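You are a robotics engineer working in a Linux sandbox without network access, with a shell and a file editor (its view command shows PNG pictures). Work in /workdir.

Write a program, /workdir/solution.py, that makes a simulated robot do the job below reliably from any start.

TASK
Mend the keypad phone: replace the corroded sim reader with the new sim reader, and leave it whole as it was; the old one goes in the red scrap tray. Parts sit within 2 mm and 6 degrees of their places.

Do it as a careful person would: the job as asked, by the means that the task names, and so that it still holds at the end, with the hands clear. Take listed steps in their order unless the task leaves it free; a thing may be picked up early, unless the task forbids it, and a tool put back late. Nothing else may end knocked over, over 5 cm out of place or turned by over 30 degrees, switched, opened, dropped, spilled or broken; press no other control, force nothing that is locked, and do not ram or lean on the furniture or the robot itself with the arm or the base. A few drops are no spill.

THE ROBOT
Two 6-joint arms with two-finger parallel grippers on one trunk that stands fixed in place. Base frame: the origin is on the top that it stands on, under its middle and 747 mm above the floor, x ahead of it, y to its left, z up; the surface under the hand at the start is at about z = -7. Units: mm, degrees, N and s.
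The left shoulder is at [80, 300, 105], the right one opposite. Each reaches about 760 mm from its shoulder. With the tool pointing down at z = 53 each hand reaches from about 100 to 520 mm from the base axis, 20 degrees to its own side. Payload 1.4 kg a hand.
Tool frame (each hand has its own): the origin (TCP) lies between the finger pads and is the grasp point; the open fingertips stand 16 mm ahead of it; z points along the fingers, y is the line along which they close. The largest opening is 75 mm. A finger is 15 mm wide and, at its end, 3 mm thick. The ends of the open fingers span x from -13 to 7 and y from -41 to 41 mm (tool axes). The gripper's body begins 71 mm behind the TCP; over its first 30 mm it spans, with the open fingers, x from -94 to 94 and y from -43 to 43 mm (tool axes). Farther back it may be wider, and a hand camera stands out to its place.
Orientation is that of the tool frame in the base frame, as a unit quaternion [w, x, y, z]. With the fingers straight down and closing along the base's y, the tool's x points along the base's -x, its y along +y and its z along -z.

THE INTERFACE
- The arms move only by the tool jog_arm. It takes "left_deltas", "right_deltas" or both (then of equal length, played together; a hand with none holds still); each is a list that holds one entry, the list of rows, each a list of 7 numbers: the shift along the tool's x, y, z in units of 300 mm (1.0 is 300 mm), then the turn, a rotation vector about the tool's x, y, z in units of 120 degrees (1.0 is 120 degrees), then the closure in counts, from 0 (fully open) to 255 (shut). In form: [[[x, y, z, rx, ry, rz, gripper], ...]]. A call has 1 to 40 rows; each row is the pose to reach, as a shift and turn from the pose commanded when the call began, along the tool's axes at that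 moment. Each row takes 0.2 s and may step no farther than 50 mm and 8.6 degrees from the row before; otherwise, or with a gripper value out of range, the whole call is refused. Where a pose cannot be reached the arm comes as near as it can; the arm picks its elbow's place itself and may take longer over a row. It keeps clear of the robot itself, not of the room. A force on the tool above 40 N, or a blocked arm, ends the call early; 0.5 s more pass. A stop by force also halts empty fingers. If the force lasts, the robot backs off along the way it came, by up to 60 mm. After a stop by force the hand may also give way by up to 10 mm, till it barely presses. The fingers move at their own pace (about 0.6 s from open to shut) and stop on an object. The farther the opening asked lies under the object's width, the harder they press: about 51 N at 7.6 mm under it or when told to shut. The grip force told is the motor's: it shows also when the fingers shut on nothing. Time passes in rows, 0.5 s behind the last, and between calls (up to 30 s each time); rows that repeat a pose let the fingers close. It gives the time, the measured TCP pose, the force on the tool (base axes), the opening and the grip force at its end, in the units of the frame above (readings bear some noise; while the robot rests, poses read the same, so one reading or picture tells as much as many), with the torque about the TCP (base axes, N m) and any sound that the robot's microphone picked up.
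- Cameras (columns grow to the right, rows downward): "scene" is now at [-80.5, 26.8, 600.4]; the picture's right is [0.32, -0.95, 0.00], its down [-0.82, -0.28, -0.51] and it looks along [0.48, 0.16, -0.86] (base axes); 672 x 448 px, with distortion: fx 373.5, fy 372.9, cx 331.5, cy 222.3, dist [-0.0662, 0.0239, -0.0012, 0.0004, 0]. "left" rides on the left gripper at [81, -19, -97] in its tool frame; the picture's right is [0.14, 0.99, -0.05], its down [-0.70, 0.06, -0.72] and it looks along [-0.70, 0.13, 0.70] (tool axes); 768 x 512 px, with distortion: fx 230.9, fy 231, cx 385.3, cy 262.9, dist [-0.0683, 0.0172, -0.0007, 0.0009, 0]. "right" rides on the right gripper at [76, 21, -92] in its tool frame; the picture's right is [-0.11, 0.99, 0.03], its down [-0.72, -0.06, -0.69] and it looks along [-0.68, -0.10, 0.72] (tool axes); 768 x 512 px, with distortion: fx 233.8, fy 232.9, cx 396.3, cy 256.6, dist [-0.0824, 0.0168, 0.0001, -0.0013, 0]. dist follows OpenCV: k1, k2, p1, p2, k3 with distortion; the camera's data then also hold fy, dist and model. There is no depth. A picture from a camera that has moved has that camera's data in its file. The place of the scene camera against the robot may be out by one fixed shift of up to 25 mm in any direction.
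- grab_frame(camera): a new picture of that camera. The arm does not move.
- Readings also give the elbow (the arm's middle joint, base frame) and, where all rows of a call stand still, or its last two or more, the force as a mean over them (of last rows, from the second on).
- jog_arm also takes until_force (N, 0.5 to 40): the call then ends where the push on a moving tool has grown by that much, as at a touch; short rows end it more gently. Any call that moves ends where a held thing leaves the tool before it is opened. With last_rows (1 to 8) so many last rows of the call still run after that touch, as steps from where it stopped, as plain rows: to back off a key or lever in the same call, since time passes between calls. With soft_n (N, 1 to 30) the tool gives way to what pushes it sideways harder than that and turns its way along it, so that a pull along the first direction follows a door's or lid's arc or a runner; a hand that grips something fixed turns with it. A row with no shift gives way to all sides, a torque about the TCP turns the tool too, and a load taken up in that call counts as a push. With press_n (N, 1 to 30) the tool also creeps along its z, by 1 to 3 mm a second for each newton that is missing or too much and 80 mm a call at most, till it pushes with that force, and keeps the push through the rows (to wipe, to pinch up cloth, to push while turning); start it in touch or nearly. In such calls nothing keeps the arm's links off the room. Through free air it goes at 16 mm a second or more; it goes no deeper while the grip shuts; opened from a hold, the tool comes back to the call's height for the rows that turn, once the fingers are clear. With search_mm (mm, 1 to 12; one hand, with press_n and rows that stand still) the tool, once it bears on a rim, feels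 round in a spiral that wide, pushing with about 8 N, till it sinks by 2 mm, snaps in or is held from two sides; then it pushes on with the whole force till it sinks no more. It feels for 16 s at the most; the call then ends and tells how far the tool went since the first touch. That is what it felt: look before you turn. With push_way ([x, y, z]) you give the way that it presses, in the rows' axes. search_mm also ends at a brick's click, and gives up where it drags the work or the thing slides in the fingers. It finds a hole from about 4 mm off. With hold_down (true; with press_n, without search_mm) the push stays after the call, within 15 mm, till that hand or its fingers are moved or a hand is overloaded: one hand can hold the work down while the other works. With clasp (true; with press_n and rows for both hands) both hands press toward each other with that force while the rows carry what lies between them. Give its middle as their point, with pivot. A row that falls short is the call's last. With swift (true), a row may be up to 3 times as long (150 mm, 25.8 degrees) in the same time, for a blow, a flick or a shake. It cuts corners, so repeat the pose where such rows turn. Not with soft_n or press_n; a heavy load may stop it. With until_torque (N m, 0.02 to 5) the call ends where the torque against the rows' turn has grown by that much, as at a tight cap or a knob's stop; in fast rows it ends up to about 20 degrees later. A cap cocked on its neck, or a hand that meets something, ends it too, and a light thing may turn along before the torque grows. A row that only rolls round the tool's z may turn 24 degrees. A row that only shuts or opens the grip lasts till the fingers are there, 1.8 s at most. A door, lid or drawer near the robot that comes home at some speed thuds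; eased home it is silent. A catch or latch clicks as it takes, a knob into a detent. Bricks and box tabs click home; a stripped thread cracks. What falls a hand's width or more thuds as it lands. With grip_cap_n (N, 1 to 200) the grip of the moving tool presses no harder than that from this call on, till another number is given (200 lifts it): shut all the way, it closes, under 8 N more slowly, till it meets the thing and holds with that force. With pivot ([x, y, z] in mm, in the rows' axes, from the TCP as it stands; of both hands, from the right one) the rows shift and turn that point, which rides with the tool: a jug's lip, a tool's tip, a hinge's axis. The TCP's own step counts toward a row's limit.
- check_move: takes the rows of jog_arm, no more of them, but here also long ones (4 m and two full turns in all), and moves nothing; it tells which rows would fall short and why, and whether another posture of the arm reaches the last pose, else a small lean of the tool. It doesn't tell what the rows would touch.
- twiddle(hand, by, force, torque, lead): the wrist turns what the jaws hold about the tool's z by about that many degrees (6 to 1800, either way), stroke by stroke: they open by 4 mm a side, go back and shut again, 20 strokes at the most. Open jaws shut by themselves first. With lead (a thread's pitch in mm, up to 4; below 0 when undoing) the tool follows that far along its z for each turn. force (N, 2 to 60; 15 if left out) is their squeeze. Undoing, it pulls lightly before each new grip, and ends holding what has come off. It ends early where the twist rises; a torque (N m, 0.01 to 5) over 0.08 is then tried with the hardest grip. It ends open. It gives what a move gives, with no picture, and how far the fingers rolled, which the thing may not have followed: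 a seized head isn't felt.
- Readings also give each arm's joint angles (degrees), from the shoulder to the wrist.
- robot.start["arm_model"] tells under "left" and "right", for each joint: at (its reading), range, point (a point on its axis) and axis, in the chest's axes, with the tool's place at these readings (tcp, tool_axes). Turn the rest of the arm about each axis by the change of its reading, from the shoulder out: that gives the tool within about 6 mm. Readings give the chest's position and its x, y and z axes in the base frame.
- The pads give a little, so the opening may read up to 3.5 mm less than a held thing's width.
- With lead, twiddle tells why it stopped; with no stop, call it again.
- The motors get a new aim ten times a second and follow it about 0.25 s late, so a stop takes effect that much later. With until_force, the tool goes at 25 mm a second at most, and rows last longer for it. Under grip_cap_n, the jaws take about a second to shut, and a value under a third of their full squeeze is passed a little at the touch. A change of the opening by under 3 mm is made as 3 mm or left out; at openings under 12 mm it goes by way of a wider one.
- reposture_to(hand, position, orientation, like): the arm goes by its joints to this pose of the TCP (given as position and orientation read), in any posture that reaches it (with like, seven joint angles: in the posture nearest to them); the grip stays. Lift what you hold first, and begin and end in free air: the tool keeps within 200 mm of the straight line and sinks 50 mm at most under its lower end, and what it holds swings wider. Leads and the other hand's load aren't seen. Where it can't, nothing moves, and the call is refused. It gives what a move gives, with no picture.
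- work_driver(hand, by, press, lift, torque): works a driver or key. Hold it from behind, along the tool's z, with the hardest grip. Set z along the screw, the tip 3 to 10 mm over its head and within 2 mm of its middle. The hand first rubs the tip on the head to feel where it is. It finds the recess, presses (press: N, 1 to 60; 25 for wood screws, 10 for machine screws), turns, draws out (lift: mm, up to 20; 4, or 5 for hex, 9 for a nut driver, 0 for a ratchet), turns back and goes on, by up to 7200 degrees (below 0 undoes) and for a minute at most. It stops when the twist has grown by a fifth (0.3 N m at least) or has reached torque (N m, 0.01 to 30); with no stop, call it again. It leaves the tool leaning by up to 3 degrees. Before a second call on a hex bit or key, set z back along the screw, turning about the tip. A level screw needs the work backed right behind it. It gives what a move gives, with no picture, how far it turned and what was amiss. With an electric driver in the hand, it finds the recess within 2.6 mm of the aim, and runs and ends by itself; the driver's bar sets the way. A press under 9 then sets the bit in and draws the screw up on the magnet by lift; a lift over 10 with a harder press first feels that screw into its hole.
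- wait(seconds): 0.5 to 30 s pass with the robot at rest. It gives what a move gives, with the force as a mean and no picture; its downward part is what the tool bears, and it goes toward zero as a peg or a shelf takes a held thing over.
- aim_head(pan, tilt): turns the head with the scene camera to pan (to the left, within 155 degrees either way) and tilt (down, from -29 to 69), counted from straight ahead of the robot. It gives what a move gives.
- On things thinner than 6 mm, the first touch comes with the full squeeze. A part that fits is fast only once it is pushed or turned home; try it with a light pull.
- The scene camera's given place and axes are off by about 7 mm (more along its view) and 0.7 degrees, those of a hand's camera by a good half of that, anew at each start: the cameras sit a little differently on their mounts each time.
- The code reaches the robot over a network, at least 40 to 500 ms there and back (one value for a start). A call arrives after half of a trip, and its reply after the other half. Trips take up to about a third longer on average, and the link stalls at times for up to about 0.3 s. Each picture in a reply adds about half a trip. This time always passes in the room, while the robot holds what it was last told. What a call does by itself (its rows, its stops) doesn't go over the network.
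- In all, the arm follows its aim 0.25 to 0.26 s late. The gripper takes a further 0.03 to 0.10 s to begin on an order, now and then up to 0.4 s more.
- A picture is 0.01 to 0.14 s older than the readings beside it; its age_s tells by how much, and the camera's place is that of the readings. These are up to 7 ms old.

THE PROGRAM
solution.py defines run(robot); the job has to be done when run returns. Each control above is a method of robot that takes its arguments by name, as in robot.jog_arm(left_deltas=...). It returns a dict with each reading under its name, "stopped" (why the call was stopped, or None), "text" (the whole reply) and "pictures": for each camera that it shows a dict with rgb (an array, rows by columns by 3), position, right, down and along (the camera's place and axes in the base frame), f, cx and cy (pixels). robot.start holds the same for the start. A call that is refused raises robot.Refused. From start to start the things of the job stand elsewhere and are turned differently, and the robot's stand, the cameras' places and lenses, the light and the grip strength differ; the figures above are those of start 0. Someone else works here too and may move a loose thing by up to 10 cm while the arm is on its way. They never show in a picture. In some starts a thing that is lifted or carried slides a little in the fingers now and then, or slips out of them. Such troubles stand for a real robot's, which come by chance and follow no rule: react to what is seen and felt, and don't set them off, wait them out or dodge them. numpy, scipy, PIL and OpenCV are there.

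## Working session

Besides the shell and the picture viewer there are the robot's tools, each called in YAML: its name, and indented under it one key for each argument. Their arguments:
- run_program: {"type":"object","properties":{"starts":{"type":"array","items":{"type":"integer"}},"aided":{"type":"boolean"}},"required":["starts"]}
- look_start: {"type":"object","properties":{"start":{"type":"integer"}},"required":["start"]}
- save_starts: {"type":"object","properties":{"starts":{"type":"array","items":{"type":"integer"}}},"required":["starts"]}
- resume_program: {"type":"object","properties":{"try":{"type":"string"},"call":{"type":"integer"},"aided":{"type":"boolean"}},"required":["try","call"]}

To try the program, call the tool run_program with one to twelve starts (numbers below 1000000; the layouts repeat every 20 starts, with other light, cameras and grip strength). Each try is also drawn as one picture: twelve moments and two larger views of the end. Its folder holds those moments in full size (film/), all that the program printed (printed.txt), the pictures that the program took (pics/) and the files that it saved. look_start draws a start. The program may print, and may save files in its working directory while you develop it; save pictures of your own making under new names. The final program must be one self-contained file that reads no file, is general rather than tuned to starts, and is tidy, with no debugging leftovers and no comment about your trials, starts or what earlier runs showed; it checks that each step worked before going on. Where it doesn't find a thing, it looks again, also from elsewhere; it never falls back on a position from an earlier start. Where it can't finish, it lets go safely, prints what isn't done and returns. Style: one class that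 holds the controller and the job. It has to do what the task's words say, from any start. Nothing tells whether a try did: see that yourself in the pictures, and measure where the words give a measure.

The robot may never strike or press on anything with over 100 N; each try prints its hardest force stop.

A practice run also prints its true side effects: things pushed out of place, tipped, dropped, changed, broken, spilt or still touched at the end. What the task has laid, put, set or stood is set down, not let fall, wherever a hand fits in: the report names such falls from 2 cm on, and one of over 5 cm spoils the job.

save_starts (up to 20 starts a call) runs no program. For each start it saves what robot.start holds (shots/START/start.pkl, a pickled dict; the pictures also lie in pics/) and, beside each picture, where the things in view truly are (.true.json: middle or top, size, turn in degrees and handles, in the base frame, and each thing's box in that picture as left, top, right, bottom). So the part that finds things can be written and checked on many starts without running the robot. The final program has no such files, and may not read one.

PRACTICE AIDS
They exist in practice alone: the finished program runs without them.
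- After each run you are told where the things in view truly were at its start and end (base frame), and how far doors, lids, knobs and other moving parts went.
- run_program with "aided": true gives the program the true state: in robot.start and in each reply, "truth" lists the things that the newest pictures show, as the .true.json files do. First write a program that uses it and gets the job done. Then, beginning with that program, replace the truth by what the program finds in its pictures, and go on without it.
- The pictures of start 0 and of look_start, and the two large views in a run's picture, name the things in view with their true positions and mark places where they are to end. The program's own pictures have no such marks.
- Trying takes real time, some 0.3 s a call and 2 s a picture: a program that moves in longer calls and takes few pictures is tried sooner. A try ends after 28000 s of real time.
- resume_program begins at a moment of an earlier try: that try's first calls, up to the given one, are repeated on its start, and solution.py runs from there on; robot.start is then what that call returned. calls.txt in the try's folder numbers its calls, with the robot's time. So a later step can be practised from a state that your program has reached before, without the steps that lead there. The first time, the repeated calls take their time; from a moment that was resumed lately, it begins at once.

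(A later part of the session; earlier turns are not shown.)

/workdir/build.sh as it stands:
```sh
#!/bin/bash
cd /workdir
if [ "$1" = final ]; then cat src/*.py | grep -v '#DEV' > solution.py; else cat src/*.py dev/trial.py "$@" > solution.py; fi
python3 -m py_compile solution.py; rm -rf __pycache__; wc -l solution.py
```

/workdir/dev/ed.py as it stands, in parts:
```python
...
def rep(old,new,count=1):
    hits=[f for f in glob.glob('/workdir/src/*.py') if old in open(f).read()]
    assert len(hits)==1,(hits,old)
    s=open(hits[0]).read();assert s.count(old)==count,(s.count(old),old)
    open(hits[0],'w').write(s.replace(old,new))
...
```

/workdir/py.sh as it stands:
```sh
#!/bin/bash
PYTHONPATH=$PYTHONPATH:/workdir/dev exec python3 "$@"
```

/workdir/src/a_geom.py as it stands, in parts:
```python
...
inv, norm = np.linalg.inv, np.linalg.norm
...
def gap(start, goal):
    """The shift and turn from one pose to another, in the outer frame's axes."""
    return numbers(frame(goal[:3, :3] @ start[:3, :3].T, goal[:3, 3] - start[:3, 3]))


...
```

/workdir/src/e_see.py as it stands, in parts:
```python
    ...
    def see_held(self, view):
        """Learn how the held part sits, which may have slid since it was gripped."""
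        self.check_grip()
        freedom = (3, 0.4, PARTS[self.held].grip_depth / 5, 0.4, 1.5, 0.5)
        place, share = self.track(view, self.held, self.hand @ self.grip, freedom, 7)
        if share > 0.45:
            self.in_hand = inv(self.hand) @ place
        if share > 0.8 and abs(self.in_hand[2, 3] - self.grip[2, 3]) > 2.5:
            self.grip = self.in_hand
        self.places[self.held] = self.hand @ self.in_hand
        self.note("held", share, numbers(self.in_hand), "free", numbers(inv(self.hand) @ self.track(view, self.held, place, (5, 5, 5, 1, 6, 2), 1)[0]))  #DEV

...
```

```bash
cd /workdir && cat src/c_vision.py; cat dev/trial.py; cat dev/sum.sh; cat dev/drop3.py; cat dev/theld.py
```

```text
# ---------------------------------------------------------------- pictures

Edges = namedtuple("Edges", "points normals tangents shades")
SHADES = ["light", "brow", "dark", "teal", "red", "blue", "gold", "pale"]
LUMA = np.array([0.3, 0.59, 0.11], np.float32)


def make_view(picture):
    """A picture with its lens, its camera's pose and one layer for each shade."""
    rgb = np.asarray(picture["rgb"], np.float32)
    red, green, blue = np.log(rgb + 20).transpose(2, 0, 1)
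    light = np.log(rgb @ LUMA + 20)
    layers = [light, light, -light, (green + blue) / 2 - red, red - green, blue - red, red - blue, 2 * blue - red]
    axes = Rotation.from_matrix(np.array([picture[k] for k in ("right", "down", "along")]).T)
    return SimpleNamespace(
        rgb=rgb, linear=(rgb / 255) ** 2.2, size=np.array(rgb.shape[1::-1]),
        layers=np.array([cv2.GaussianBlur(layer, (0, 0), 0.7) for layer in layers]),
        focal=np.array([picture["f"], picture.get("fy", picture["f"])]),
        centre=np.array([picture["cx"], picture["cy"]]),
        dist=np.array(picture.get("dist", np.zeros(5)), float),
        camera=frame(axes.as_matrix(), picture["position"]), blocked=np.zeros(rgb.shape[:2], np.uint8))


def project(view, points):
    """Pixels of points that are given in the camera's frame."""
    depth = np.maximum(points[..., 2], 1.0)
    x, y = points[..., 0] / depth, points[..., 1] / depth
    k1, k2, p1, p2, k3 = view.dist
    r = np.minimum(x * x + y * y, 5.0)
    gain = 1 + r * (k1 + r * (k2 + r * k3))
    return view.centre + view.focal * np.stack([x * gain + 2 * p1 * x * y + p2 * (r + 2 * x * x),
                                                y * gain + p1 * (r + 2 * y * y) + 2 * p2 * x * y], -1)


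def cells(view, pixels):
    """Row and column of the nearest pixels."""
    index = np.clip(np.rint(pixels), 0, view.size - 1).astype(int)
    return index[..., 1], index[..., 0]


def in_sight(view, pixels):
    return ((pixels > 3) & (pixels < view.size - 4)).all(-1) & (view.blocked[cells(view, pixels)] == 0)


def sample(image, pixels):
    flat = pixels.reshape(len(pixels), -1, 2).astype(np.float32)
    values = cv2.remap(image, flat, None, cv2.INTER_CUBIC, borderMode=cv2.BORDER_REPLICATE)
    return values.reshape(pixels.shape[:-1] + image.shape[2:])


def subset(edges, chosen):
    return Edges(*(field[chosen] for field in edges))


def edge_pixels(view, edges, place):
    """Where the edges of a thing at this place fall in the picture, and their normals there."""
    to_camera = inv(view.camera) @ place
    pixels = project(view, apply(to_camera, edges.points))
    along = unit(project(view, apply(to_camera, edges.points + 0.2 * edges.tangents)) - pixels)
    outward = project(view, apply(to_camera, edges.points + 0.2 * edges.normals)) - pixels
    normals = along[:, ::-1] * (1, -1)
    return pixels, normals * np.sign((normals * outward).sum(1, keepdims=True))


def measure_edges(view, edges, place, reach):
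    """Search across each expected edge: the pixels found, their normals and their weights."""
    pixels, normals = edge_pixels(view, edges, place)
    steps = span(reach + 3, 0.25)
    strips = (pixels[:, None, None] + normals[:, None, None] * steps[:, None, None]
              + (normals[:, ::-1] * (1, -1))[:, None, None] * np.array([[-0.7], [0], [0.7]]))
    shade = np.zeros(strips.shape[:2])
    for index in np.unique(edges.shades):
        chosen = edges.shades == index
        shade[chosen] = sample(view.layers[index], strips[chosen]).mean(2)
    fall = -4 * gaussian_filter1d(shade, 1.5, axis=1, order=1) * (np.abs(steps) <= reach)
    rough = steps[(fall * (1 - 0.4 * np.abs(steps) / reach)).argmax(1)]
    change = gaussian_filter1d(sample(view.linear, strips).mean(2), 2, axis=1, order=1)
    slope = np.select([edges.shades[:, None] < 2, edges.shades[:, None] == 2],
                      [-change @ LUMA, change @ LUMA], norm(change, axis=2))
    peak = np.where(np.abs(steps - rough[:, None]) <= 1.5, slope, -1).argmax(1)
    before, top, after = (slope[np.arange(len(peak)), np.clip(peak + k, 0, len(steps) - 1)] for k in (-1, 0, 1))
    offset = steps[peak] + 0.25 * np.clip(0.5 * (before - after) / (before - 2 * top + after - 1e-12), -1, 1)
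    valid = (top >= before) & (top >= after) & in_sight(view, pixels)
    return pixels + normals * offset[:, None], normals, valid * np.clip((fall.max(1) - 0.012) / 0.03, 0, 1)


def fit_edges(view, edges, place, freedom, reaches=(4, 2.5, 1.5), prior=None):
    """Refine a thing's place from its edges. Freedom is the spread of the prior place in the thing's
    own axes; the edges of each shade may also bleed a little. Gives the place and the share of the
    edges that were found on it."""
    if len(edges.points) < 8:
        return place, 0.0
    prior = place if prior is None else prior
    firmness = 1 / np.r_[freedom, np.full(len(SHADES), 0.2)] ** 2
    members, bleed = np.eye(len(SHADES))[edges.shades], np.zeros(len(SHADES))
    to_camera = inv(view.camera)
    nudges = [pose(*step) for step in np.eye(6) * 0.01]
    for reach in reaches:
        found, normals, weights = measure_edges(view, edges, place, reach)

        def misses(trial):
            pixels = project(view, apply(to_camera @ trial, edges.points))
            return ((pixels - found) * normals).sum(1) + members @ bleed

        for width in (0.8, 0.5, 0.3, 0.25):
            miss = misses(place)
            slopes = np.vstack([[(misses(place @ nudge) - miss) / 0.01 for nudge in nudges], members.T])
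            trust = 22 / reach ** 2 * weights / (1 + (miss / (width * reach)) ** 2) ** 2
            pull = firmness * np.r_[numbers(inv(prior) @ place), bleed]
            step = np.linalg.solve((slopes * trust) @ slopes.T + np.diag(firmness), -(slopes * trust) @ miss - pull)
            place, bleed = place @ pose(*step[:6]), bleed + step[6:]
    return place, float(np.mean((weights > 0.2) & (np.abs(misses(place)) < 0.8)))


def search_edges(view, edges, place, shifts, turns=(0,), width=1.5):
    """The best of the shifted and turned places for a thing's edges, and its score."""
    best = (place, -1.0)
    if len(edges.points) < 8:
        return best
    for turn in turns:
        turned = place @ pose(rz=turn)
        normals = edge_pixels(view, edges, turned)[1] * width
        offsets = shifts @ (inv(view.camera) @ place)[:3, :3].T
        pixels = project(view, apply(inv(view.camera) @ turned, edges.points) + offsets[:, None])
        contrast = (view.layers[(edges.shades, *cells(view, pixels - normals))]
                    - view.layers[(edges.shades, *cells(view, pixels + normals))])
        scores = (np.tanh(contrast / 0.2) * in_sight(view, pixels)).mean(1)
        if scores.max() > best[1]:
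            best = (place @ pose(*shifts[scores.argmax()], rz=turn), float(scores.max()))
    return best


def level_shifts(reach, step):
    return np.array([(x, y, 0) for x, y in product(span(reach, step), repeat=2)])


def level_map(view, middle, reach, cell, height):
    """The pixels that show a square of a level plane; rows run along x, columns along y."""
    x, y = np.meshgrid(middle[0] + span(reach, cell), middle[1] + span(reach, cell), indexing="ij")
    return project(view, apply(inv(view.camera), np.dstack([x, y, np.full(x.shape, height)])))


def scan_level(view, slabs, middle, reach, cell, turns, count=3):
    """The level places round a point where the picture looks most like these slabs, with scores."""
    fields, outlines = {}, {}
    for slab in slabs:
        if slab.shade not in (None, "brow"):
            key = (SHADES.index(slab.shade), middle[2] + (slab.foot + slab.top) / 2)
            outlines.setdefault(key, []).append(np.hstack(slab_outline(slab, np.zeros(3))))
    for shade, height in outlines:
        pixels = level_map(view, middle, reach, cell, height)
        fall = -np.array(np.gradient(cv2.GaussianBlur(sample(view.layers[shade], pixels), (0, 0), 0.6)))
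        strength = norm(fall, axis=0)
        fields[shade, height] = fall * in_sight(view, pixels) / (cv2.dilate(strength, None) + 0.02)
    best, best_turn = -1.0, 0.0
    for turn in turns:
        score, total = 0.0, 0
        for key, rims in outlines.items():
            points, normals = (apply(pose(rz=turn), half) for half in np.hsplit(np.vstack(rims), 2))
            index = np.rint(points[:, :2] / cell).astype(int)
            half = np.abs(index).max()
            for axis in (0, 1):
                kernel = np.zeros((2 * half + 1,) * 2, np.float32)
                np.add.at(kernel, tuple((index + half).T), normals[:, axis])
                score = score + cv2.filter2D(fields[key][axis], -1, kernel, borderType=cv2.BORDER_CONSTANT)
            total += len(points)
        best, best_turn = np.maximum(best, score / total), np.where(score / total > best, turn, best_turn)
    found, steps = [], span(reach, cell)
    for _ in range(count):
        row, column = np.unravel_index(best.argmax(), best.shape)
        found.append((float(best[row, column]), pose(middle[0] + steps[row], middle[1] + steps[column],
                                                     middle[2], rz=best_turn[row, column])))
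        best[max(row - 12, 0):row + 13, max(column - 12, 0):column + 13] = -1
    return found


def green_share(view, slab, place):
    """How much of a slab's top looks green or teal. Fingers that show in the picture tell what grey is."""
    face = level_shifts(0.8, 0.1) * (slab.half_x, slab.half_y, 0) + (slab.x, slab.y, slab.top)
    redness = view.layers[SHADES.index("red")]
    grey = np.median(redness[view.blocked > 0]) if view.blocked.any() else 0
    return np.mean(redness[cells(view, project(view, apply(inv(view.camera) @ place, face)))] < grey - 0.17)


def leaning_covers(view):
    """Rough places of a cover that leans on the phone, told by teal along one of the phone's sides."""
    for side in (-1, 1):
        teal = [x for x in range(-130, 90, 5) if green_share(view, patch(x, 36 * side, 3, 3, 27, None), pose()) > 0.7]
        if len(teal) > 11:
            yield pose(max(teal[0] + 55, teal[-1] - 55), 36 * side, 27, rx=-50 * side)


def table_colours(view, reach, cell, height):
    """The log colours of a square of the table round the origin, and which cells are in sight."""
    pixels = level_map(view, (0, 0), reach, cell, height)
    colours = np.log(np.maximum(sample(cv2.GaussianBlur(view.rgb, (0, 0), 0.8), pixels), 0) + 20)
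    return cv2.GaussianBlur(colours, (0, 0), 0.7), in_sight(view, pixels)


def table_room(view, reach=600, cell=3):
    """A function that tells how far points lie inside the bare part of the table."""
    colours, seen = table_colours(view, reach, cell, 0)
    smooth = seen & (norm(np.gradient(colours, axis=(0, 1)), axis=0).max(-1) < 0.035)
    _, labels, stats, _ = cv2.connectedComponentsWithStats(smooth.astype(np.uint8), connectivity=4)
    areas = np.r_[0, stats[1:, cv2.CC_STAT_AREA]] * cell ** 2
    tints = colours - colours.mean(-1, keepdims=True)
    near = norm(np.array(np.meshgrid(span(reach, cell), span(reach, cell))), axis=0) < 330
    alike = norm(tints - np.median(tints[smooth & near], axis=0), axis=-1) < 0.07
    room = cell * cv2.distanceTransform(((areas > 20000)[labels] & alike).astype(np.uint8), cv2.DIST_L2, 3)

    def room_at(points):
        index = np.clip(np.rint((points[..., :2] + reach) / cell), 0, len(room) - 1).astype(int)
        return room[index[..., 0], index[..., 1]]

    return room_at


def find_tray(view, reach=450, cell=2):
    """The place of the red patch that is most like the tray, or None."""
    colours, seen = table_colours(view, reach, cell, 14)
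    redness = colours[..., 0] - colours[..., 1]
    mask = (seen & (redness > max(np.median(redness[seen]), 0.1) + 0.25)).astype(np.uint8)
    found = []
    for outline in cv2.findContours(mask, cv2.RETR_EXTERNAL, cv2.CHAIN_APPROX_SIMPLE)[0]:
        (y, x), sides, _ = cv2.minAreaRect(outline)
        short, long = np.sort(sides) * cell
        if 65 < short < 140 and 95 < long < 175:
            found.append((cv2.contourArea(outline) / np.prod(sides), x * cell - reach, y * cell - reach))
    return pose(*max(found)[1:]) if found and max(found)[0] > 0.65 else None


def finger_edges(view, hand, opening):
    """The silhouette of the two fingertips."""
    rows = []
    for side in (-1, 1):
        corners = finger_corners(opening, side, FINGER[:2])
        pixels = project(view, apply(inv(view.camera) @ hand, corners))
        hull = corners[cv2.convexHull(pixels.astype(np.float32), returnPoints=False).ravel()]
        for a, b in zip(hull, np.roll(hull, -1, axis=0)):
            if min(a[2], b[2]) == 0:
                for t in np.linspace(0.15, 0.85, 10) if norm(a - b) > 5 else np.linspace(0.35, 0.65, 5):
                    point = a + t * (b - a)
                    rows.append((point, unit(point - corners.mean(0)), unit(b - a), SHADES.index("dark")))
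    return Edges(*map(np.array, zip(*rows)))


def finger_mask(view, hand, opening, margin):
    mask = np.zeros_like(view.blocked)
    for side, index in product((-1, 1), range(len(FINGER) - 1)):
        corners = apply(inv(view.camera) @ hand, finger_corners(opening, side, FINGER[index:index + 2]))
        cv2.fillConvexPoly(mask, cv2.convexHull(np.rint(project(view, corners)).astype(np.int32)), 1)
    return cv2.dilate(mask, cv2.getStructuringElement(cv2.MORPH_ELLIPSE, (2 * margin + 1,) * 2))




import pickle, time, traceback
np.set_printoptions(precision=2, suppress=True, linewidth=250)
NOTES = []


def fmt(a):
    if isinstance(a, np.ndarray): return '[' + ' '.join('%.2f' % x for x in a.ravel()) + ']'
    return '%.2f' % a if isinstance(a, float) else str(a)


class Tap:
    def __init__(s, robot):
        s.r = robot; s.start = robot.start; s.Refused = robot.Refused; s.log = [('start', robot.start)]; s.truth = {}; s.job = None
    def __getattr__(s, name):
        def call(**kw):
            rep = getattr(s.r, name)(**kw); r = dict(rep); r['call'] = name
            r['state'] = pickle.dumps({k: v for k, v in vars(s.job).items() if k not in ('robot', 'reply')})
            r['pictures'] = {c: {**p, 'rgb': cv2.imencode('.png', np.asarray(p['rgb']))[1]} for c, p in (rep.get('pictures') or {}).items()}
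            tag = '/'.join(f.name for f in traceback.extract_stack() if hasattr(PhoneRepair, f.name) and f.name not in ('run', 'jog', 'drive', 'snap'))
            s.log.append((tag, r))
            x = [l for l in rep['text'].split('\n') if not l.startswith(('left_', 'right_', 'left joints', 'right joints', 'chest', 'head', 'time', 'taken', 'every row', 'stops so far'))]
            if x or rep['stopped']: NOTES.append(f"{len(s.log) - 1} ! {tag} {rep['stopped']} {x}")
            return rep
        return call


def note(s, *a):
    NOTES.append(' '.join(map(fmt, (len(s.robot.log) - 1, *a, '| hand', numbers(s.hand), 'F', s.reply['left_ft_force'], 'w', s.opening, 't', s.reply['time_s']))))


PhoneRepair.note = note


def run(robot):
    t = Tap(robot); s = t.job = PhoneRepair(t)
    try:
        s.run()
    except Exception:
        print(traceback.format_exc()[-300:])
    finally:
        pickle.dump(t.log, open('log.pkl', 'wb')); open('notes.txt', 'w').write('\n'.join(NOTES) + '\n')
#!/bin/bash
for r in /workdir/runs/$1_*; do [ -f $r/notes.txt ] || continue; echo -n "$(basename $r) "; awk '$2=="grip"{g++} $2=="sunk"{s++} $2=="recognise"{c++} $2=="fitted"{f=f" "($3=="new"?$6:$5)} $2=="cal"{k=k" "$3} END{print "grips",g,"sunk",s,"recog",c,"fitted",f,"cal",k}' $r/notes.txt; grep -h TROUBLE $r/notes.txt | cut -c1-130 | head -5; grep -h "^[0-9]* ! " $r/notes.txt | grep -vE "can_follow|pull None..'heard: pop|press None..'heard: snap" | cut -c1-170 | head -5; done


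def drop(s, name):
    x, y = s.rng.uniform(-55, 10), s.rng.uniform(12, 30) * s.rng.choice([-1, 1])
    s.travel([pose(x, y, 52, ry=-s.lean), pose(x, y, 52, ry=-s.lean - 5)])
    s.note('DROP', s.held, numbers(s.hand))
    s.set_opening(s.opening + 8); s.set_opening(0); s.in_step = False
    s.recover()


def job(s):
    s.rng = np.random.default_rng(int(np.asarray(s.robot.start['pictures']['left']['rgb']).sum()))
    try:
        s.prepare()
        for k in range(DROPS):
            s.shift('cover', lambda name: drop(s, name))
            s.tray = pose(0, -190)
            s.troubles = 0
            s.shift('cover', s.fit)
            print('RECOVERED')
        print('ALL OK')
    except (RuntimeError, KeyboardInterrupt) as e:
        print('Stopped', e)
    s.withdraw()


_note = PhoneRepair.note


def note(s, *a):
    _note(s, *a)
    s.troubles = getattr(s, 'troubles', 0) + {'TROUBLE': 3, 'recognise': 1}.get(a[0], 0)
    if s.troubles > 22:
        s.troubles = 0
        raise KeyboardInterrupt('test gave up')


PhoneRepair.run = job; PhoneRepair.note = note
DROPS = 2
from off import *
import collections
# replay held and see frames: old result (from notes) against new
for run in sys.argv[1:]:
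    L={}
    for l in open(f'/workdir/runs/{run}/notes.txt'):
        w=l.split()
        if len(w)>2 and w[1]=='held':L[int(w[0])]=(float(w[2]),np.array(re.search(r'\[([-\d. ]+)\]',l)[1].split(),float))
    n=0;T=0;grip=None;last=None
    for j in shots(run,list(L)):
        if not j.held: continue
        if last is not None and np.allclose(last,j.grip):j.grip=grip
        else:last=j.grip
        v=j.snap();t=time.time();fr=(3,.4,PARTS[j.held].grip_depth/5,.4,1.5,.5)
        p,s=j.track(v,j.held,j.hand@j.grip,fr,7);T+=time.time()-t;n+=1
        j.see_held(v);grip=j.grip
        q=numbers(inv(j.hand)@p)
        if norm((q-L[j.i][1])[:3])>.9 and n<60:print(run[9:],j.i,j.held,L[j.i][0],L[j.i][1][[0,2,4]],'->',round(s,2),q[[0,2,4]])
    print(run,n,round(T/n,2))
```

```bash
cd /workdir && cat dev/ed.py | head -30; cat > dev/p24.py <<'E'
from ed import *
rep("""if share > 0.8 and abs(self.in_hand[2, 3] - self.grip[2, 3]) > 2.5:""","""if share > 0.8 and norm(gap(self.grip, self.in_hand)[2:5:2] / (2.5, 4)) > 1:""")
E
./py.sh dev/p24.py && ./build.sh
```

```text
import glob
def rep(old,new,count=1):
    hits=[f for f in glob.glob('/workdir/src/*.py') if old in open(f).read()]
    assert len(hits)==1,(hits,old)
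    s=open(hits[0]).read();assert s.count(old)==count,(s.count(old),old)
    open(hits[0],'w').write(s.replace(old,new))
def fun(name,new):
    """replace a whole function or method"""
    import re
    for f in glob.glob('/workdir/src/*.py'):
        s=open(f).read();m=re.search(r'^( *)def '+name+r'\(',s,re.M)
        if m:
            ind=len(m.group(1));e=re.compile(r'\n+(?= {0,%d}[^ \n])'%ind).search(s,m.end());e=e.start() if e else len(s.rstrip('\n'))
            new=new.strip('\n')
            open(f,'w').write(s[:m.start()]+new+s[e:] if new else s[:m.start()]+s[e:].lstrip('\n'));return
    raise KeyError(name)
1562 solution.py
```

run_program:
  starts: [434,428,304,326,514,513,500,502,505,507,509,517]

```text
start 434: the program ran to its end; ended at 514 s after 347 calls; force stops 0; side effects: none; picture: runs/023_start434/film.png
truly, at the start (base frame, mm): new sim reader middle [253.0, 172.0, 9.0], turned -81.0 degrees; teal back cover middle [340.0, -12.0, 24.0], turned -99.0 degrees; scrap top [319.0, -193.0, -5.0], turned -92.0 degrees; red scrap tray middle [319.0, -193.0, 4.0], turned -92.0 degrees; spares rest middle [246.0, 216.0, -1.0], turned -81.0 degrees; leaflet middle [576.0, 11.0, 120.0], turned -113.0 degrees
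truly, at the end (base frame, mm): teal back cover middle [340.0, -12.0, 24.0], turned -98.0 degrees; corroded sim reader middle [319.0, -184.0, -3.0], turned -62.0 degrees; scrap top [319.0, -193.0, -5.0], turned -92.0 degrees; red scrap tray middle [319.0, -193.0, 4.0], turned -92.0 degrees; leaflet middle [576.0, 11.0, 120.0], turned -113.0 degrees; spares rest middle [246.0, 216.0, -1.0], turned -81.0 degrees
The phone is mended.

start 428: the program ran to its end; ended at 446 s after 296 calls; force stops 0; side effects: none; picture: runs/023_start428/film.png
truly, at the start (base frame, mm): new sim reader middle [236.0, 86.0, 17.0], turned -55.0 degrees; teal back cover middle [302.0, -21.0, 32.0], turned -81.0 degrees; scrap top [278.0, -128.0, 3.0], turned -179.0 degrees; red scrap tray middle [278.0, -128.0, 11.0], turned -179.0 degrees; leaflet middle [508.0, 50.0, 125.0], turned -92.0 degrees; spares rest middle [209.0, 126.0, 7.0], turned -55.0 degrees
truly, at the end (base frame, mm): teal back cover middle [302.0, -21.0, 32.0], turned -81.0 degrees; corroded sim reader middle [277.0, -120.0, 5.0], turned -61.0 degrees; scrap top [278.0, -129.0, 3.0], turned -179.0 degrees; red scrap tray middle [278.0, -129.0, 11.0], turned -179.0 degrees; spares rest middle [209.0, 126.0, 7.0], turned -55.0 degrees; leaflet middle [508.0, 50.0, 125.0], turned -92.0 degrees
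The phone is mended.

start 304: the program ran to its end; ended at 434 s after 294 calls; force stops 0; side effects: none; picture: runs/023_start304/film.png
truly, at the start (base frame, mm): new sim reader middle [307.0, 210.0, 17.0], turned -87.0 degrees; teal back cover middle [284.0, 14.0, 32.0], turned -120.0 degrees; scrap top [192.0, -140.0, 2.0], turned -120.0 degrees; spares rest middle [305.0, 256.0, 6.0], turned -87.0 degrees; red scrap tray middle [192.0, -140.0, 11.0], turned -120.0 degrees; leaflet middle [534.0, 4.0, 125.0], turned -119.0 degrees
truly, at the end (base frame, mm): teal back cover middle [284.0, 14.0, 32.0], turned -120.0 degrees; corroded sim reader middle [190.0, -131.0, 4.0], turned -90.0 degrees; scrap top [192.0, -140.0, 2.0], turned -120.0 degrees; red scrap tray middle [192.0, -140.0, 11.0], turned -120.0 degrees; leaflet middle [534.0, 4.0, 125.0], turned -119.0 degrees; spares rest middle [305.0, 256.0, 6.0], turned -87.0 degrees
The phone is mended.

start 326: the program ran to its end; ended at 531 s after 349 calls; force stops 0; side effects: none; picture: runs/023_start326/film.png
truly, at the start (base frame, mm): teal back cover middle [222.0, 214.0, 25.0], turned -88.0 degrees; scrap top [241.0, 23.0, -3.0], turned -81.0 degrees; leaflet middle [478.0, 215.0, 125.0], turned -90.0 degrees; red scrap tray middle [241.0, 23.0, 5.0], turned -81.0 degrees; spares rest middle [219.0, 439.0, 1.0], turned -100.0 degrees; power bank lid middle [260.0, -690.0, 11.0], turned -88.0 degrees; lid rest middle [260.0, -690.0, 1.0], turned -88.0 degrees
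truly, at the end (base frame, mm): teal back cover middle [222.0, 214.0, 25.0], turned -88.0 degrees; corroded sim reader middle [236.0, 38.0, -1.0], turned -90.0 degrees; scrap top [241.0, 23.0, -3.0], turned -81.0 degrees; red scrap tray middle [241.0, 23.0, 5.0], turned -81.0 degrees; leaflet middle [478.0, 215.0, 125.0], turned -90.0 degrees; spares rest middle [219.0, 439.0, 1.0], turned -100.0 degrees; power bank lid middle [260.0, -690.0, 11.0], turned -88.0 degrees; lid rest middle [260.0, -690.0, 1.0], turned -88.0 degrees; purple cell middle [127.0, -715.0, 30.0], turned -88.0 degrees; purple cell middle [74.0, -716.0, 30.0], turned -88.0 degrees; purple cell middle [128.0, -763.0, 30.0], turned -89.0 degrees; purple cell middle [76.0, -765.0, 30.0], turned -87.0 degrees; cell stand middle [103.0, -788.0, 2.0], turned -88.0 degrees; purple cell middle [130.0, -812.0, 30.0], turned -88.0 degrees; silver sleeve middle [265.0, -840.0, 31.0], turned -88.0 degrees
The phone is mended.

start 514: the program ran to its end; ended at 455 s after 307 calls; force stops 0; side effects: none; picture: runs/023_start514/film.png
truly, at the start (base frame, mm): new sim reader middle [253.0, 172.0, 9.0], turned -81.0 degrees; teal back cover middle [340.0, -12.0, 24.0], turned -99.0 degrees; scrap top [319.0, -193.0, -5.0], turned -92.0 degrees; red scrap tray middle [319.0, -193.0, 4.0], turned -92.0 degrees; spares rest middle [246.0, 216.0, -1.0], turned -81.0 degrees; leaflet middle [576.0, 11.0, 120.0], turned -113.0 degrees
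truly, at the end (base frame, mm): teal back cover middle [340.0, -12.0, 24.0], turned -99.0 degrees; corroded sim reader middle [319.0, -182.0, -3.0], turned -61.0 degrees; scrap top [319.0, -193.0, -5.0], turned -92.0 degrees; red scrap tray middle [319.0, -193.0, 4.0], turned -92.0 degrees; leaflet middle [576.0, 11.0, 120.0], turned -113.0 degrees; spares rest middle [246.0, 216.0, -1.0], turned -81.0 degrees
The phone is mended.

start 513: the program ran to its end; ended at 526 s after 335 calls; force stops 0; side effects: none; picture: runs/023_start513/film.png
truly, at the start (base frame, mm): new sim reader middle [241.0, 395.0, 14.0], turned -48.0 degrees; teal back cover middle [175.0, 186.0, 31.0], turned -76.0 degrees; scrap top [226.0, 3.0, 0.0], turned -77.0 degrees; spares rest middle [211.0, 428.0, 4.0], turned -48.0 degrees; leaflet middle [439.0, 115.0, 122.0], turned -68.0 degrees; red scrap tray middle [226.0, 3.0, 8.0], turned -77.0 degrees; power bank lid middle [393.0, -692.0, 13.0], turned -76.0 degrees; lid rest middle [393.0, -692.0, 3.0], turned -76.0 degrees
truly, at the end (base frame, mm): teal back cover middle [175.0, 186.0, 31.0], turned -76.0 degrees; corroded sim reader middle [220.0, 19.0, 2.0], turned -90.0 degrees; scrap top [226.0, 3.0, 0.0], turned -77.0 degrees; red scrap tray middle [226.0, 3.0, 8.0], turned -77.0 degrees; leaflet middle [439.0, 115.0, 122.0], turned -68.0 degrees; spares rest middle [211.0, 428.0, 4.0], turned -48.0 degrees; power bank lid middle [393.0, -692.0, 13.0], turned -76.0 degrees; lid rest middle [393.0, -692.0, 3.0], turned -76.0 degrees; purple cell middle [268.0, -745.0, 33.0], turned -68.0 degrees; purple cell middle [218.0, -758.0, 33.0], turned -80.0 degrees; purple cell middle [279.0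, -791.0, 33.0], turned -57.0 degrees; purple cell middle [229.0, -803.0, 33.0], turned -72.0 degrees; cell stand middle [260.0, -821.0, 5.0], turned -76.0 degrees; purple cell middle [290.0, -837.0, 33.0], turned -60.0 degrees; purple cell middle [240.0, -850.0, 33.0], turned -75.0 degrees
The phone is mended.

start 500: the program ran to its end; ended at 459 s after 320 calls; force stops 0; side effects: none; picture: runs/023_start500/film.png
truly, at the start (base frame, mm): new sim reader middle [251.0, 226.0, 10.0], turned -65.0 degrees; teal back cover middle [303.0, 101.0, 26.0], turned -83.0 degrees; scrap top [335.0, -83.0, -3.0], turned -83.0 degrees; spares rest middle [231.0, 267.0, 0.0], turned -65.0 degrees; red scrap tray middle [335.0, -83.0, 5.0], turned -83.0 degrees; leaflet middle [589.0, 5.0, 136.0], turned -82.0 degrees
truly, at the end (base frame, mm): teal back cover middle [303.0, 101.0, 26.0], turned -83.0 degrees; corroded sim reader middle [326.0, -68.0, -1.0], turned -60.0 degrees; scrap top [335.0, -83.0, -3.0], turned -83.0 degrees; red scrap tray middle [335.0, -83.0, 5.0], turned -83.0 degrees; spares rest middle [231.0, 267.0, 0.0], turned -65.0 degrees; leaflet middle [589.0, 5.0, 136.0], turned -82.0 degrees; power bank lid middle [418.0, -797.0, 10.0], turned -83.0 degrees; purple cell middle [288.0, -837.0, 29.0], turned -82.0 degrees; lid rest middle [418.0, -797.0, 0.0], turned -83.0 degrees; purple cell middle [237.0, -843.0, 29.0], turned -94.0 degrees
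The phone is mended.

start 502: the program ran to its end; ended at 487 s after 304 calls; force stops 0; side effects: none; picture: runs/023_start502/film.png
truly, at the start (base frame, mm): new sim reader middle [357.0, 164.0, 14.0], turned -109.0 degrees; teal back cover middle [333.0, 27.0, 31.0], turned -89.0 degrees; scrap top [347.0, -166.0, 2.0], turned -74.0 degrees; spares rest middle [371.0, 206.0, 5.0], turned -109.0 degrees; red scrap tray middle [347.0, -166.0, 10.0], turned -74.0 degrees; leaflet middle [599.0, 82.0, 123.0], turned -100.0 degrees
truly, at the end (base frame, mm): teal back cover middle [333.0, 27.0, 31.0], turned -89.0 degrees; corroded sim reader middle [348.0, -157.0, 4.0], turned -60.0 degrees; scrap top [347.0, -166.0, 2.0], turned -74.0 degrees; spares rest middle [371.0, 206.0, 5.0], turned -109.0 degrees; red scrap tray middle [347.0, -166.0, 10.0], turned -74.0 degrees; leaflet middle [599.0, 82.0, 123.0], turned -100.0 degrees
The phone is mended.

start 505: the program ran to its end; ended at 608 s after 371 calls; force stops 0; side effects: none; picture: runs/023_start505/film.png
truly, at the start (base frame, mm): new sim reader middle [265.0, 133.0, 10.0], turned -45.0 degrees; teal back cover middle [319.0, -7.0, 25.0], turned -79.0 degrees; scrap top [364.0, -193.0, -3.0], turned -84.0 degrees; red scrap tray middle [364.0, -193.0, 6.0], turned -84.0 degrees; spares rest middle [235.0, 163.0, 1.0], turned -45.0 degrees; leaflet middle [512.0, 89.0, 116.0], turned -68.0 degrees
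truly, at the end (base frame, mm): teal back cover middle [319.0, -7.0, 25.0], turned -79.0 degrees; corroded sim reader middle [362.0, -183.0, -1.0], turned -42.0 degrees; scrap top [364.0, -193.0, -3.0], turned -84.0 degrees; leaflet middle [512.0, 89.0, 116.0], turned -68.0 degrees; red scrap tray middle [364.0, -193.0, 6.0], turned -84.0 degrees; spares rest middle [235.0, 163.0, 1.0], turned -45.0 degrees
Trying the battery again: the fingers got no hold of the battery.
The phone is mended.

start 507: the program ran to its end; ended at 458 s after 317 calls; force stops 0; side effects: none; picture: runs/023_start507/film.png
truly, at the start (base frame, mm): new sim reader middle [200.0, 187.0, 10.0], turned -114.0 degrees; teal back cover middle [321.0, 34.0, 26.0], turned -90.0 degrees; scrap top [333.0, -148.0, -4.0], turned -97.0 degrees; red scrap tray middle [333.0, -148.0, 4.0], turned -97.0 degrees; spares rest middle [218.0, 228.0, 0.0], turned -114.0 degrees; leaflet middle [562.0, -101.0, 117.0], turned -81.0 degrees
truly, at the end (base frame, mm): teal back cover middle [321.0, 34.0, 26.0], turned -90.0 degrees; corroded sim reader middle [332.0, -136.0, -2.0], turned -90.0 degrees; scrap top [333.0, -147.0, -4.0], turned -97.0 degrees; red scrap tray middle [333.0, -147.0, 4.0], turned -97.0 degrees; spares rest middle [218.0, 228.0, 0.0], turned -114.0 degrees; leaflet middle [562.0, -101.0, 117.0], turned -81.0 degrees
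The phone is mended.

start 509: the program ran to its end; ended at 527 s after 351 calls; force stops 0; side effects: none; picture: runs/023_start509/film.png
truly, at the start (base frame, mm): new sim reader middle [169.0, 89.0, 14.0], turned -62.0 degrees; teal back cover middle [305.0, -40.0, 29.0], turned -77.0 degrees; scrap top [359.0, -227.0, 1.0], turned -72.0 degrees; red scrap tray middle [359.0, -227.0, 9.0], turned -72.0 degrees; leaflet middle [563.0, 68.0, 129.0], turned -79.0 degrees; spares rest middle [147.0, 130.0, 5.0], turned -62.0 degrees
truly, at the end (base frame, mm): teal back cover middle [305.0, -40.0, 29.0], turned -77.0 degrees; corroded sim reader middle [358.0, -216.0, 3.0], turned -61.0 degrees; scrap top [359.0, -227.0, 1.0], turned -72.0 degrees; red scrap tray middle [359.0, -227.0, 9.0], turned -72.0 degrees; spares rest middle [147.0, 130.0, 5.0], turned -62.0 degrees; leaflet middle [563.0, 68.0, 129.0], turned -79.0 degrees
The phone is mended.

start 517: the program ran to its end; ended at 610 s after 333 calls; force stops 0; side effects: none; picture: runs/023_start517/film.png
truly, at the start (base frame, mm): new sim reader middle [284.0, 261.0, 11.0], turned -85.0 degrees; teal back cover middle [211.0, 100.0, 26.0], turned -97.0 degrees; scrap top [204.0, -85.0, -2.0], turned -107.0 degrees; spares rest middle [280.0, 304.0, 2.0], turned -85.0 degrees; leaflet middle [468.0, 140.0, 134.0], turned -95.0 degrees; red scrap tray middle [204.0, -85.0, 6.0], turned -107.0 degrees
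truly, at the end (base frame, mm): teal back cover middle [211.0, 100.0, 26.0], turned -97.0 degrees; corroded sim reader middle [201.0, -71.0, -1.0], turned -91.0 degrees; scrap top [204.0, -85.0, -2.0], turned -107.0 degrees; red scrap tray middle [204.0, -85.0, 6.0], turned -107.0 degrees; spares rest middle [280.0, 304.0, 2.0], turned -85.0 degrees; leaflet middle [468.0, 140.0, 134.0], turned -95.0 degrees; power bank lid middle [105.0, -799.0, 13.0], turned -97.0 degrees; lid rest middle [105.0, -799.0, 2.0], turned -97.0 degrees
Trying the cover again: the cover lay awkwardly and was first laid on the bare table.
The phone is mended.
```

```bash
cd /workdir && dev/sum.sh 023; cat dev/chk.py; ./py.sh dev/chk.py 023
```

```text
023_start304 grips 6 sunk 3 recog 1 fitted  0.36 0.82 0.34 cal  0.91 0.72 0.75 0.74 0.86 0.81
023_start326 grips 6 sunk 3 recog 1 fitted  0.21 0.60 0.26 cal  0.83 0.79 0.78 0.81 0.94 0.91
023_start428 grips 6 sunk 3 recog 1 fitted  0.24 0.81 0.77 cal  0.86 0.79 0.81 0.81 0.86 0.87
023_start434 grips 6 sunk 3 recog 2 fitted  0.44 0.34 0.32 cal  0.86 0.78 0.80 0.88 0.90
023_start500 grips 6 sunk 3 recog 1 fitted  0.33 0.61 0.43 cal  0.88 0.76 0.80 0.83 0.93 0.86
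023_start502 grips 6 sunk 3 recog 4 fitted  0.39 0.74 0.50 cal  0.87 0.78 0.81 0.83 0.92 0.90
023_start505 grips 7 sunk 3 recog 1 fitted  0.24 0.96 0.44 cal  0.90 0.77 0.81 0.91 0.90
127 TROUBLE battery the fingers got no hold of the battery | hand [-6.75 -3.44 42.30 -1.13 -0.56 -1.61] F [-2.8, 1.9, -0.8] w 41.4
171 ! shift/pick/take/lift_off/rise/glide None ['heard: pop']
023_start507 grips 6 sunk 3 recog 1 fitted  0.43 0.93 0.57 cal  0.79 0.72 0.76 0.83 0.87 0.88
023_start509 grips 6 sunk 3 recog 3 fitted  0.27 1.08 0.70 cal  0.82 0.78 0.81 0.88 0.91
023_start513 grips 6 sunk 3 recog 1 fitted  0.29 0.98 0.32 cal  0.92 0.73 0.76 0.84 0.90 0.87
023_start514 grips 6 sunk 3 recog 1 fitted  0.36 0.23 0.54 cal  0.87 0.78 0.79 0.86 0.91
023_start517 grips 7 sunk 3 recog 2 fitted  0.14 0.62 0.25 cal  0.88 0.81 0.80 0.88 0.93 0.88
273 TROUBLE cover the cover lay awkwardly and was first laid on the bare table | hand [-254.46 -5.82 25.28 2.51 -0.06 0.00] F [-0.
244 ! shift/pick/take/lift_off/grasp/straddle/servo/settle/step_joints None ["left hand out of reach, approached as far as the arm can: row 2 (row 2: the arm would meet t
245 ! shift/pick/take/lift_off/grasp/straddle/servo/settle/step_joints None ["left hand out of reach, approached as far as the arm can: row 2 (row 2: the arm would meet t
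246 ! shift/pick/take/lift_off/grasp/straddle/servo/settle/step_joints None ["left hand out of reach, approached as far as the arm can: row 5 (row 5: the arm would meet t
247 ! shift/pick/take/lift_off/grasp/straddle/servo/settle/step_joints None ["left hand out of reach, approached as far as the arm can: row 5 (row 5: the arm would meet t
248 ! shift/pick/take/lift_off/grasp/straddle/servo/settle/step_joints None ["left hand out of reach, approached as far as the arm can: row 7 (row 7: the arm would meet t
from off import *
cols=[]
for r in runs(int(sys.argv[1])):
    if not os.path.exists(f'runs/{r}/log.pkl'):continue
    js=shots(r,'fit/approach/see');col=[]
    for j in (js[0],js[-2],js[-1]):
        v=j.look();im=ortho(v,S(j.scale)@pose(rz=-90),(31,36.6,38.6)[len(col)],-32,32,-62,62,2.4,1.3,step=0);col.append(im)
    cv2.putText(col[0],r[4:],(3,14),0,.5,(0,255,255));cols.append(np.vstack(col))
cv2.imwrite('v/a.png',np.hstack(cols))
```

```bash
cd /workdir && cat n.sh; grep -n "TROUBLE" runs/023_start505/notes.txt runs/023_start517/notes.txt | cut -c1-100
```

```text
#!/bin/bash
# n.sh run from to [pattern] ; H=1 keeps the hand pose
awk -v a=$2 -v b=$3 '$1>=a && $1<=b' /workdir/runs/$1/notes.txt | grep -vE "None ..stops so far|can_follow" | grep -E "${4:-.}" | if [ -n "$H" ]; then sed 's/ t [0-9.]*$//'; else sed -E 's/ \| hand .* w ([0-9.]+) t .*/ w\1/'; fi | cut -c1-230
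runs/023_start505/notes.txt:50:127 TROUBLE battery the fingers got no hold of the battery | hand [-6
runs/023_start517/notes.txt:144:273 TROUBLE cover the cover lay awkwardly and was first laid on the 
```

View /workdir/v/a.png

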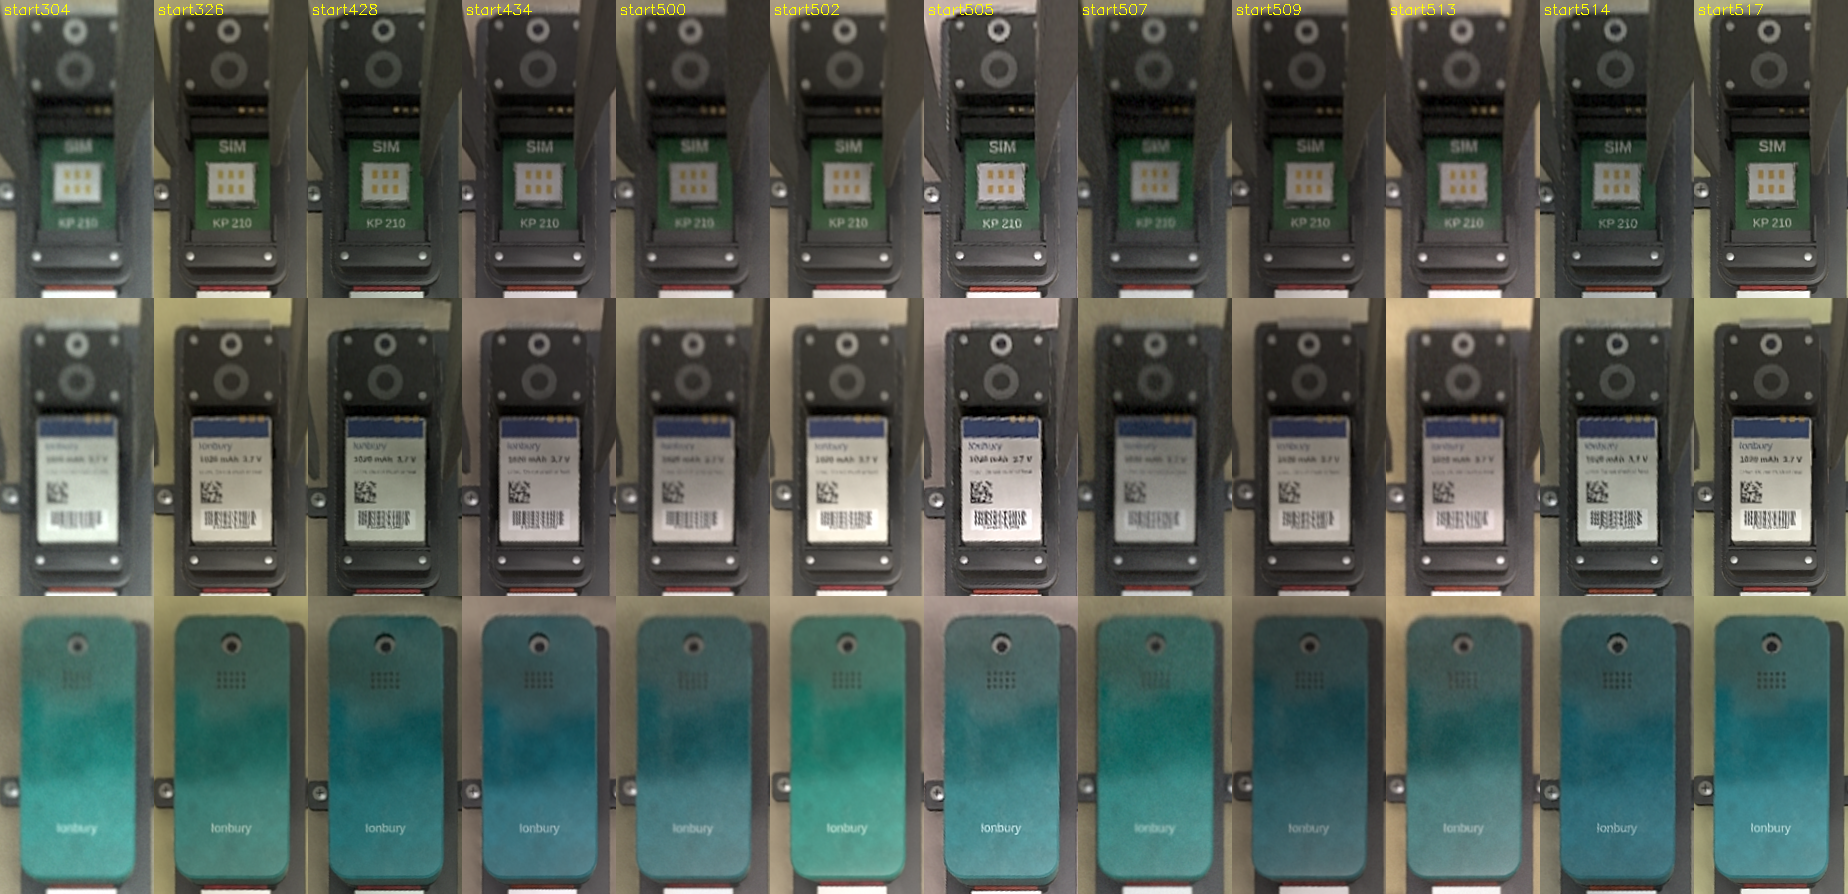

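```bash
cd /workdir && H=1 ./n.sh 023_start505 85 176 | grep -v " phone "; echo; H=1 ./n.sh 023_start517 225 300 | grep -v " phone "
```

```text
94 servo [-0.43 -0.14 4.78 -1.22 -1.04 0.20] | hand [-7.51 -0.66 36.92 -1.21 -1.05 -0.84] F [-1.0, 1.6, 3.8] w 42.20
124 servo [-0.05 -0.59 2.14 -0.27 -0.34 -0.55] | hand [-6.69 -1.83 42.29 -0.76 -0.67 -1.60] F [-3.3, 1.6, 1.2] w 33.80
126 rails [0.50 -1.28 5.76 -0.49 1.00 -0.55] | hand [-6.77 -1.78 41.93 -0.72 -0.63 -1.60] F [-3.1, 4.0, 3.2] w 33.80
126 grip battery 31.14 4 | hand [-6.77 -1.78 41.93 -0.72 -0.63 -1.60] F [-3.1, 4.0, 3.2] w 33.80
127 TROUBLE battery the fingers got no hold of the battery | hand [-6.75 -3.44 42.30 -1.13 -0.56 -1.61] F [-2.8, 1.9, -0.8] w 41.40
132 see battery 0.88 1.37 0.06 [-13.74 -0.25 40.00 -2.85 -3.99 -0.85] [-6.66 0.27 3.85 -2.62 -2.34 0.16] | hand [-5.07 -0.54 47.68 0.04 0.21 -1.16] F [-1.1, 0.4, 0.1] w 47.50
139 top battery -3.69 [0.98 0.00 -3.69 5.15 6.73 0.38] | hand [-12.50 -0.44 36.39 2.34 2.71 -0.46] F [-2.8, 3.3, 2.7] w 4.60
168 servo [-0.65 -0.28 -0.11 0.00 0.73 0.40] | hand [-11.94 0.03 32.20 -0.00 0.73 -0.35] F [-3.7, 3.7, -1.8] w 42.60
169 grip battery 31.14 4 | hand [-11.98 0.09 32.14 0.01 0.74 -0.35] F [-1.2, 1.2, -0.6] w 30.40
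170 hold [0.57 0.24 4.15 0.07 -0.70 -0.36] | hand [-11.92 0.07 32.17 -0.06 0.70 -0.39] F [-1.2, 1.2, -0.6] w 30.40
170 held 0.84 [-0.86 0.02 2.69 -0.14 -1.19 0.38] free [-0.36 0.21 2.01 0.03 -1.61 0.64] | hand [-11.92 0.07 32.17 -0.06 0.70 -0.39] F [-1.2, 1.2, -0.6] w 30.40
171 ! shift/pick/take/lift_off/rise/glide None ['heard: pop']
172 held 0.79 [-1.60 -0.18 3.43 -0.06 0.34 0.44] free [-1.42 -0.12 3.18 0.17 0.26 0.58] | hand [-10.52 -1.87 48.38 -0.09 0.58 -0.39] F [3.6, -3.7, 1.2] w 30.40
176 held 0.87 [-1.24 -0.07 3.11 -0.04 -0.20 0.52] free [-0.98 0.01 2.75 0.15 -0.39 0.63] | hand [-206.00 -8.77 7.87 0.24 -0.43 -0.50] F [-0.6, 2.7, -0.7] w 30.40

227 recognise cover [1.50] [-336.95 16.95 11.29 0.25 -0.76 1.17] | hand [-298.42 5.94 59.01 0.52 -0.62 -0.07] F [0.7, -1.4, 0.3] w 74.90
233 see cover 0.90 1.45 0.99 [-337.01 17.09 9.66 0.53 -1.96 1.27] [-0.05 0.14 -1.64 0.29 -1.20 0.10] | hand [-294.53 20.48 21.36 0.62 -0.67 0.88] F [0.7, -1.0, -0.7] w 63.00
241 top cover -0.15 [40.13 -0.66 -0.15 -0.81 1.99 0.16] | hand [-296.89 17.32 10.87 -0.30 0.03 1.42] F [1.3, 4.1, 6.6] w 3.10
244 ! shift/pick/take/lift_off/grasp/straddle/servo/settle/step_joints None ["left hand out of reach, approached as far as the arm can: row 2 (row 2: the arm would meet the robot's body; short by 5.0 mm and 1.0 degrees)"]
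245 ! shift/pick/take/lift_off/grasp/straddle/servo/settle/step_joints None ["left hand out of reach, approached as far as the arm can: row 2 (row 2: the arm would meet the robot's body; short by 5.0 mm and 1.0 degrees)"]
246 ! shift/pick/take/lift_off/grasp/straddle/servo/settle/step_joints None ["left hand out of reach, approached as far as the arm can: row 5 (row 5: the arm would meet the robot's body; short by 4.0 mm and 0.0 degrees)"]
247 ! shift/pick/take/lift_off/grasp/straddle/servo/settle/step_joints None ["left hand out of reach, approached as far as the arm can: row 5 (row 5: the arm would meet the robot's body; short by 3.0 mm and 1.0 degrees)"]
248 ! shift/pick/take/lift_off/grasp/straddle/servo/settle/step_joints None ["left hand out of reach, approached as far as the arm can: row 7 (row 7: the arm would meet the robot's body; short by 3.0 mm and 1.0 degrees)"]
249 servo [-1.00 0.14 0.07 -0.04 0.40 0.57] | hand [-297.97 18.13 -0.72 -0.03 0.40 1.82] F [0.4, -0.5, 1.8] w 57.50
250 grip cover 46.84 10.30 | hand [-297.90 18.30 -1.01 0.05 0.36 1.83] F [-0.9, -1.1, 2.4] w 46.60
251 hold [0.86 -0.32 10.52 -0.06 -0.36 -0.57] | hand [-297.90 18.30 -1.01 0.05 0.36 1.83] F [-0.9, -1.1, 2.4] w 46.60
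251 held 0.88 [-39.64 -0.33 11.08 -0.07 -1.84 0.26] free [-39.73 -0.34 11.14 -0.08 -1.89 0.26] | hand [-297.90 18.30 -1.01 0.05 0.36 1.83] F [-0.9, -1.1, 2.4] w 46.60
253 held 0.54 [-33.65 -0.26 11.63 -0.03 -0.48 0.18] free [-33.67 -0.25 11.69 -0.23 -0.47 0.20] | hand [-296.55 20.20 41.89 0.67 -0.04 2.12] F [0.0, -1.4, -0.4] w 46.60
259 slack [0.57 0.08 0.89 0.52 0.65 0.80] [-0.03 -0.63 -0.56 0.33 -0.56 -0.54] | hand [-266.20 11.58 47.84 3.32 -0.35 3.39] F [-2.9, -3.4, 0.4] w 46.60
265 held 0.89 [-39.54 -0.27 11.80 -0.20 -0.87 0.14] free [-39.60 -0.27 11.88 -0.31 -0.88 0.12] | hand [-255.12 -10.18 9.59 -0.11 0.42 0.02] F [1.5, 1.5, 0.0] w 46.60
270 parked [-293.89 -5.48 12.13 2.58 -0.97 0.03] | hand [-254.33 -4.70 0.42 2.78 -0.09 -0.09] F [0.7, 1.2, 0.9] w 46.60
273 see cover 0.94 1.52 0.99 [-293.26 -5.12 10.02 0.09 -1.89 0.22] [0.63 0.36 -2.11 0.09 -1.89 0.21] | hand [-254.46 -5.82 25.28 2.51 -0.06 0.00] F [-0.1, -1.3, -0.7] w 60.60
273 TROUBLE cover the cover lay awkwardly and was first laid on the bare table | hand [-254.46 -5.82 25.28 2.51 -0.06 0.00] F [-0.1, -1.3, -0.7] w 60.60
278 see cover 0.94 1.52 0.99 [-293.60 -5.18 10.84 0.07 -0.25 0.09] [-0.34 -0.06 0.83 -0.02 1.64 -0.12] | hand [-292.98 -5.76 25.18 -0.15 0.24 0.35] F [0.8, 1.4, 0.7] w 63.60
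285 top cover 0.14 [0.03 0.84 0.14 0.16 -0.03 0.12] | hand [-293.57 -4.34 10.99 0.23 -0.28 0.21] F [2.7, 2.9, 3.5] w 3.40
291 servo [-0.28 -0.05 -0.11 -0.16 0.28 -0.00] | hand [-293.97 -5.24 0.58 -0.16 0.28 0.09] F [-0.5, -2.4, 0.0] w 57.40
292 grip cover 46.84 10.30 | hand [-293.97 -5.24 0.58 -0.15 0.28 0.09] F [-0.2, -1.2, -1.0] w 46.50
293 hold [0.23 0.02 10.41 0.15 -0.28 0.00] | hand [-293.97 -5.24 0.58 -0.15 0.28 0.09] F [-0.2, -1.2, -1.0] w 46.50
293 held 0.92 [-0.15 -0.08 10.32 0.06 -0.65 -0.06] free [-0.15 -0.08 10.31 0.10 -0.65 -0.06] | hand [-293.97 -5.24 0.58 -0.15 0.28 0.09] F [-0.2, -1.2, -1.0] w 46.50
295 held 0.86 [-0.31 -0.19 10.77 0.10 -0.59 -0.08] free [-0.31 -0.20 10.77 0.17 -0.60 -0.09] | hand [-294.03 -5.61 47.13 -0.10 0.25 0.09] F [1.1, -1.1, -1.4] w 46.50
298 held 0.87 [-0.26 -0.15 10.68 0.04 -0.62 -0.10] free [-0.26 -0.15 10.67 0.06 -0.62 -0.10] | hand [-1.90 -1.48 45.18 -1.21 0.84 0.03] F [-0.4, 0.9, 0.1] w 46.50
```

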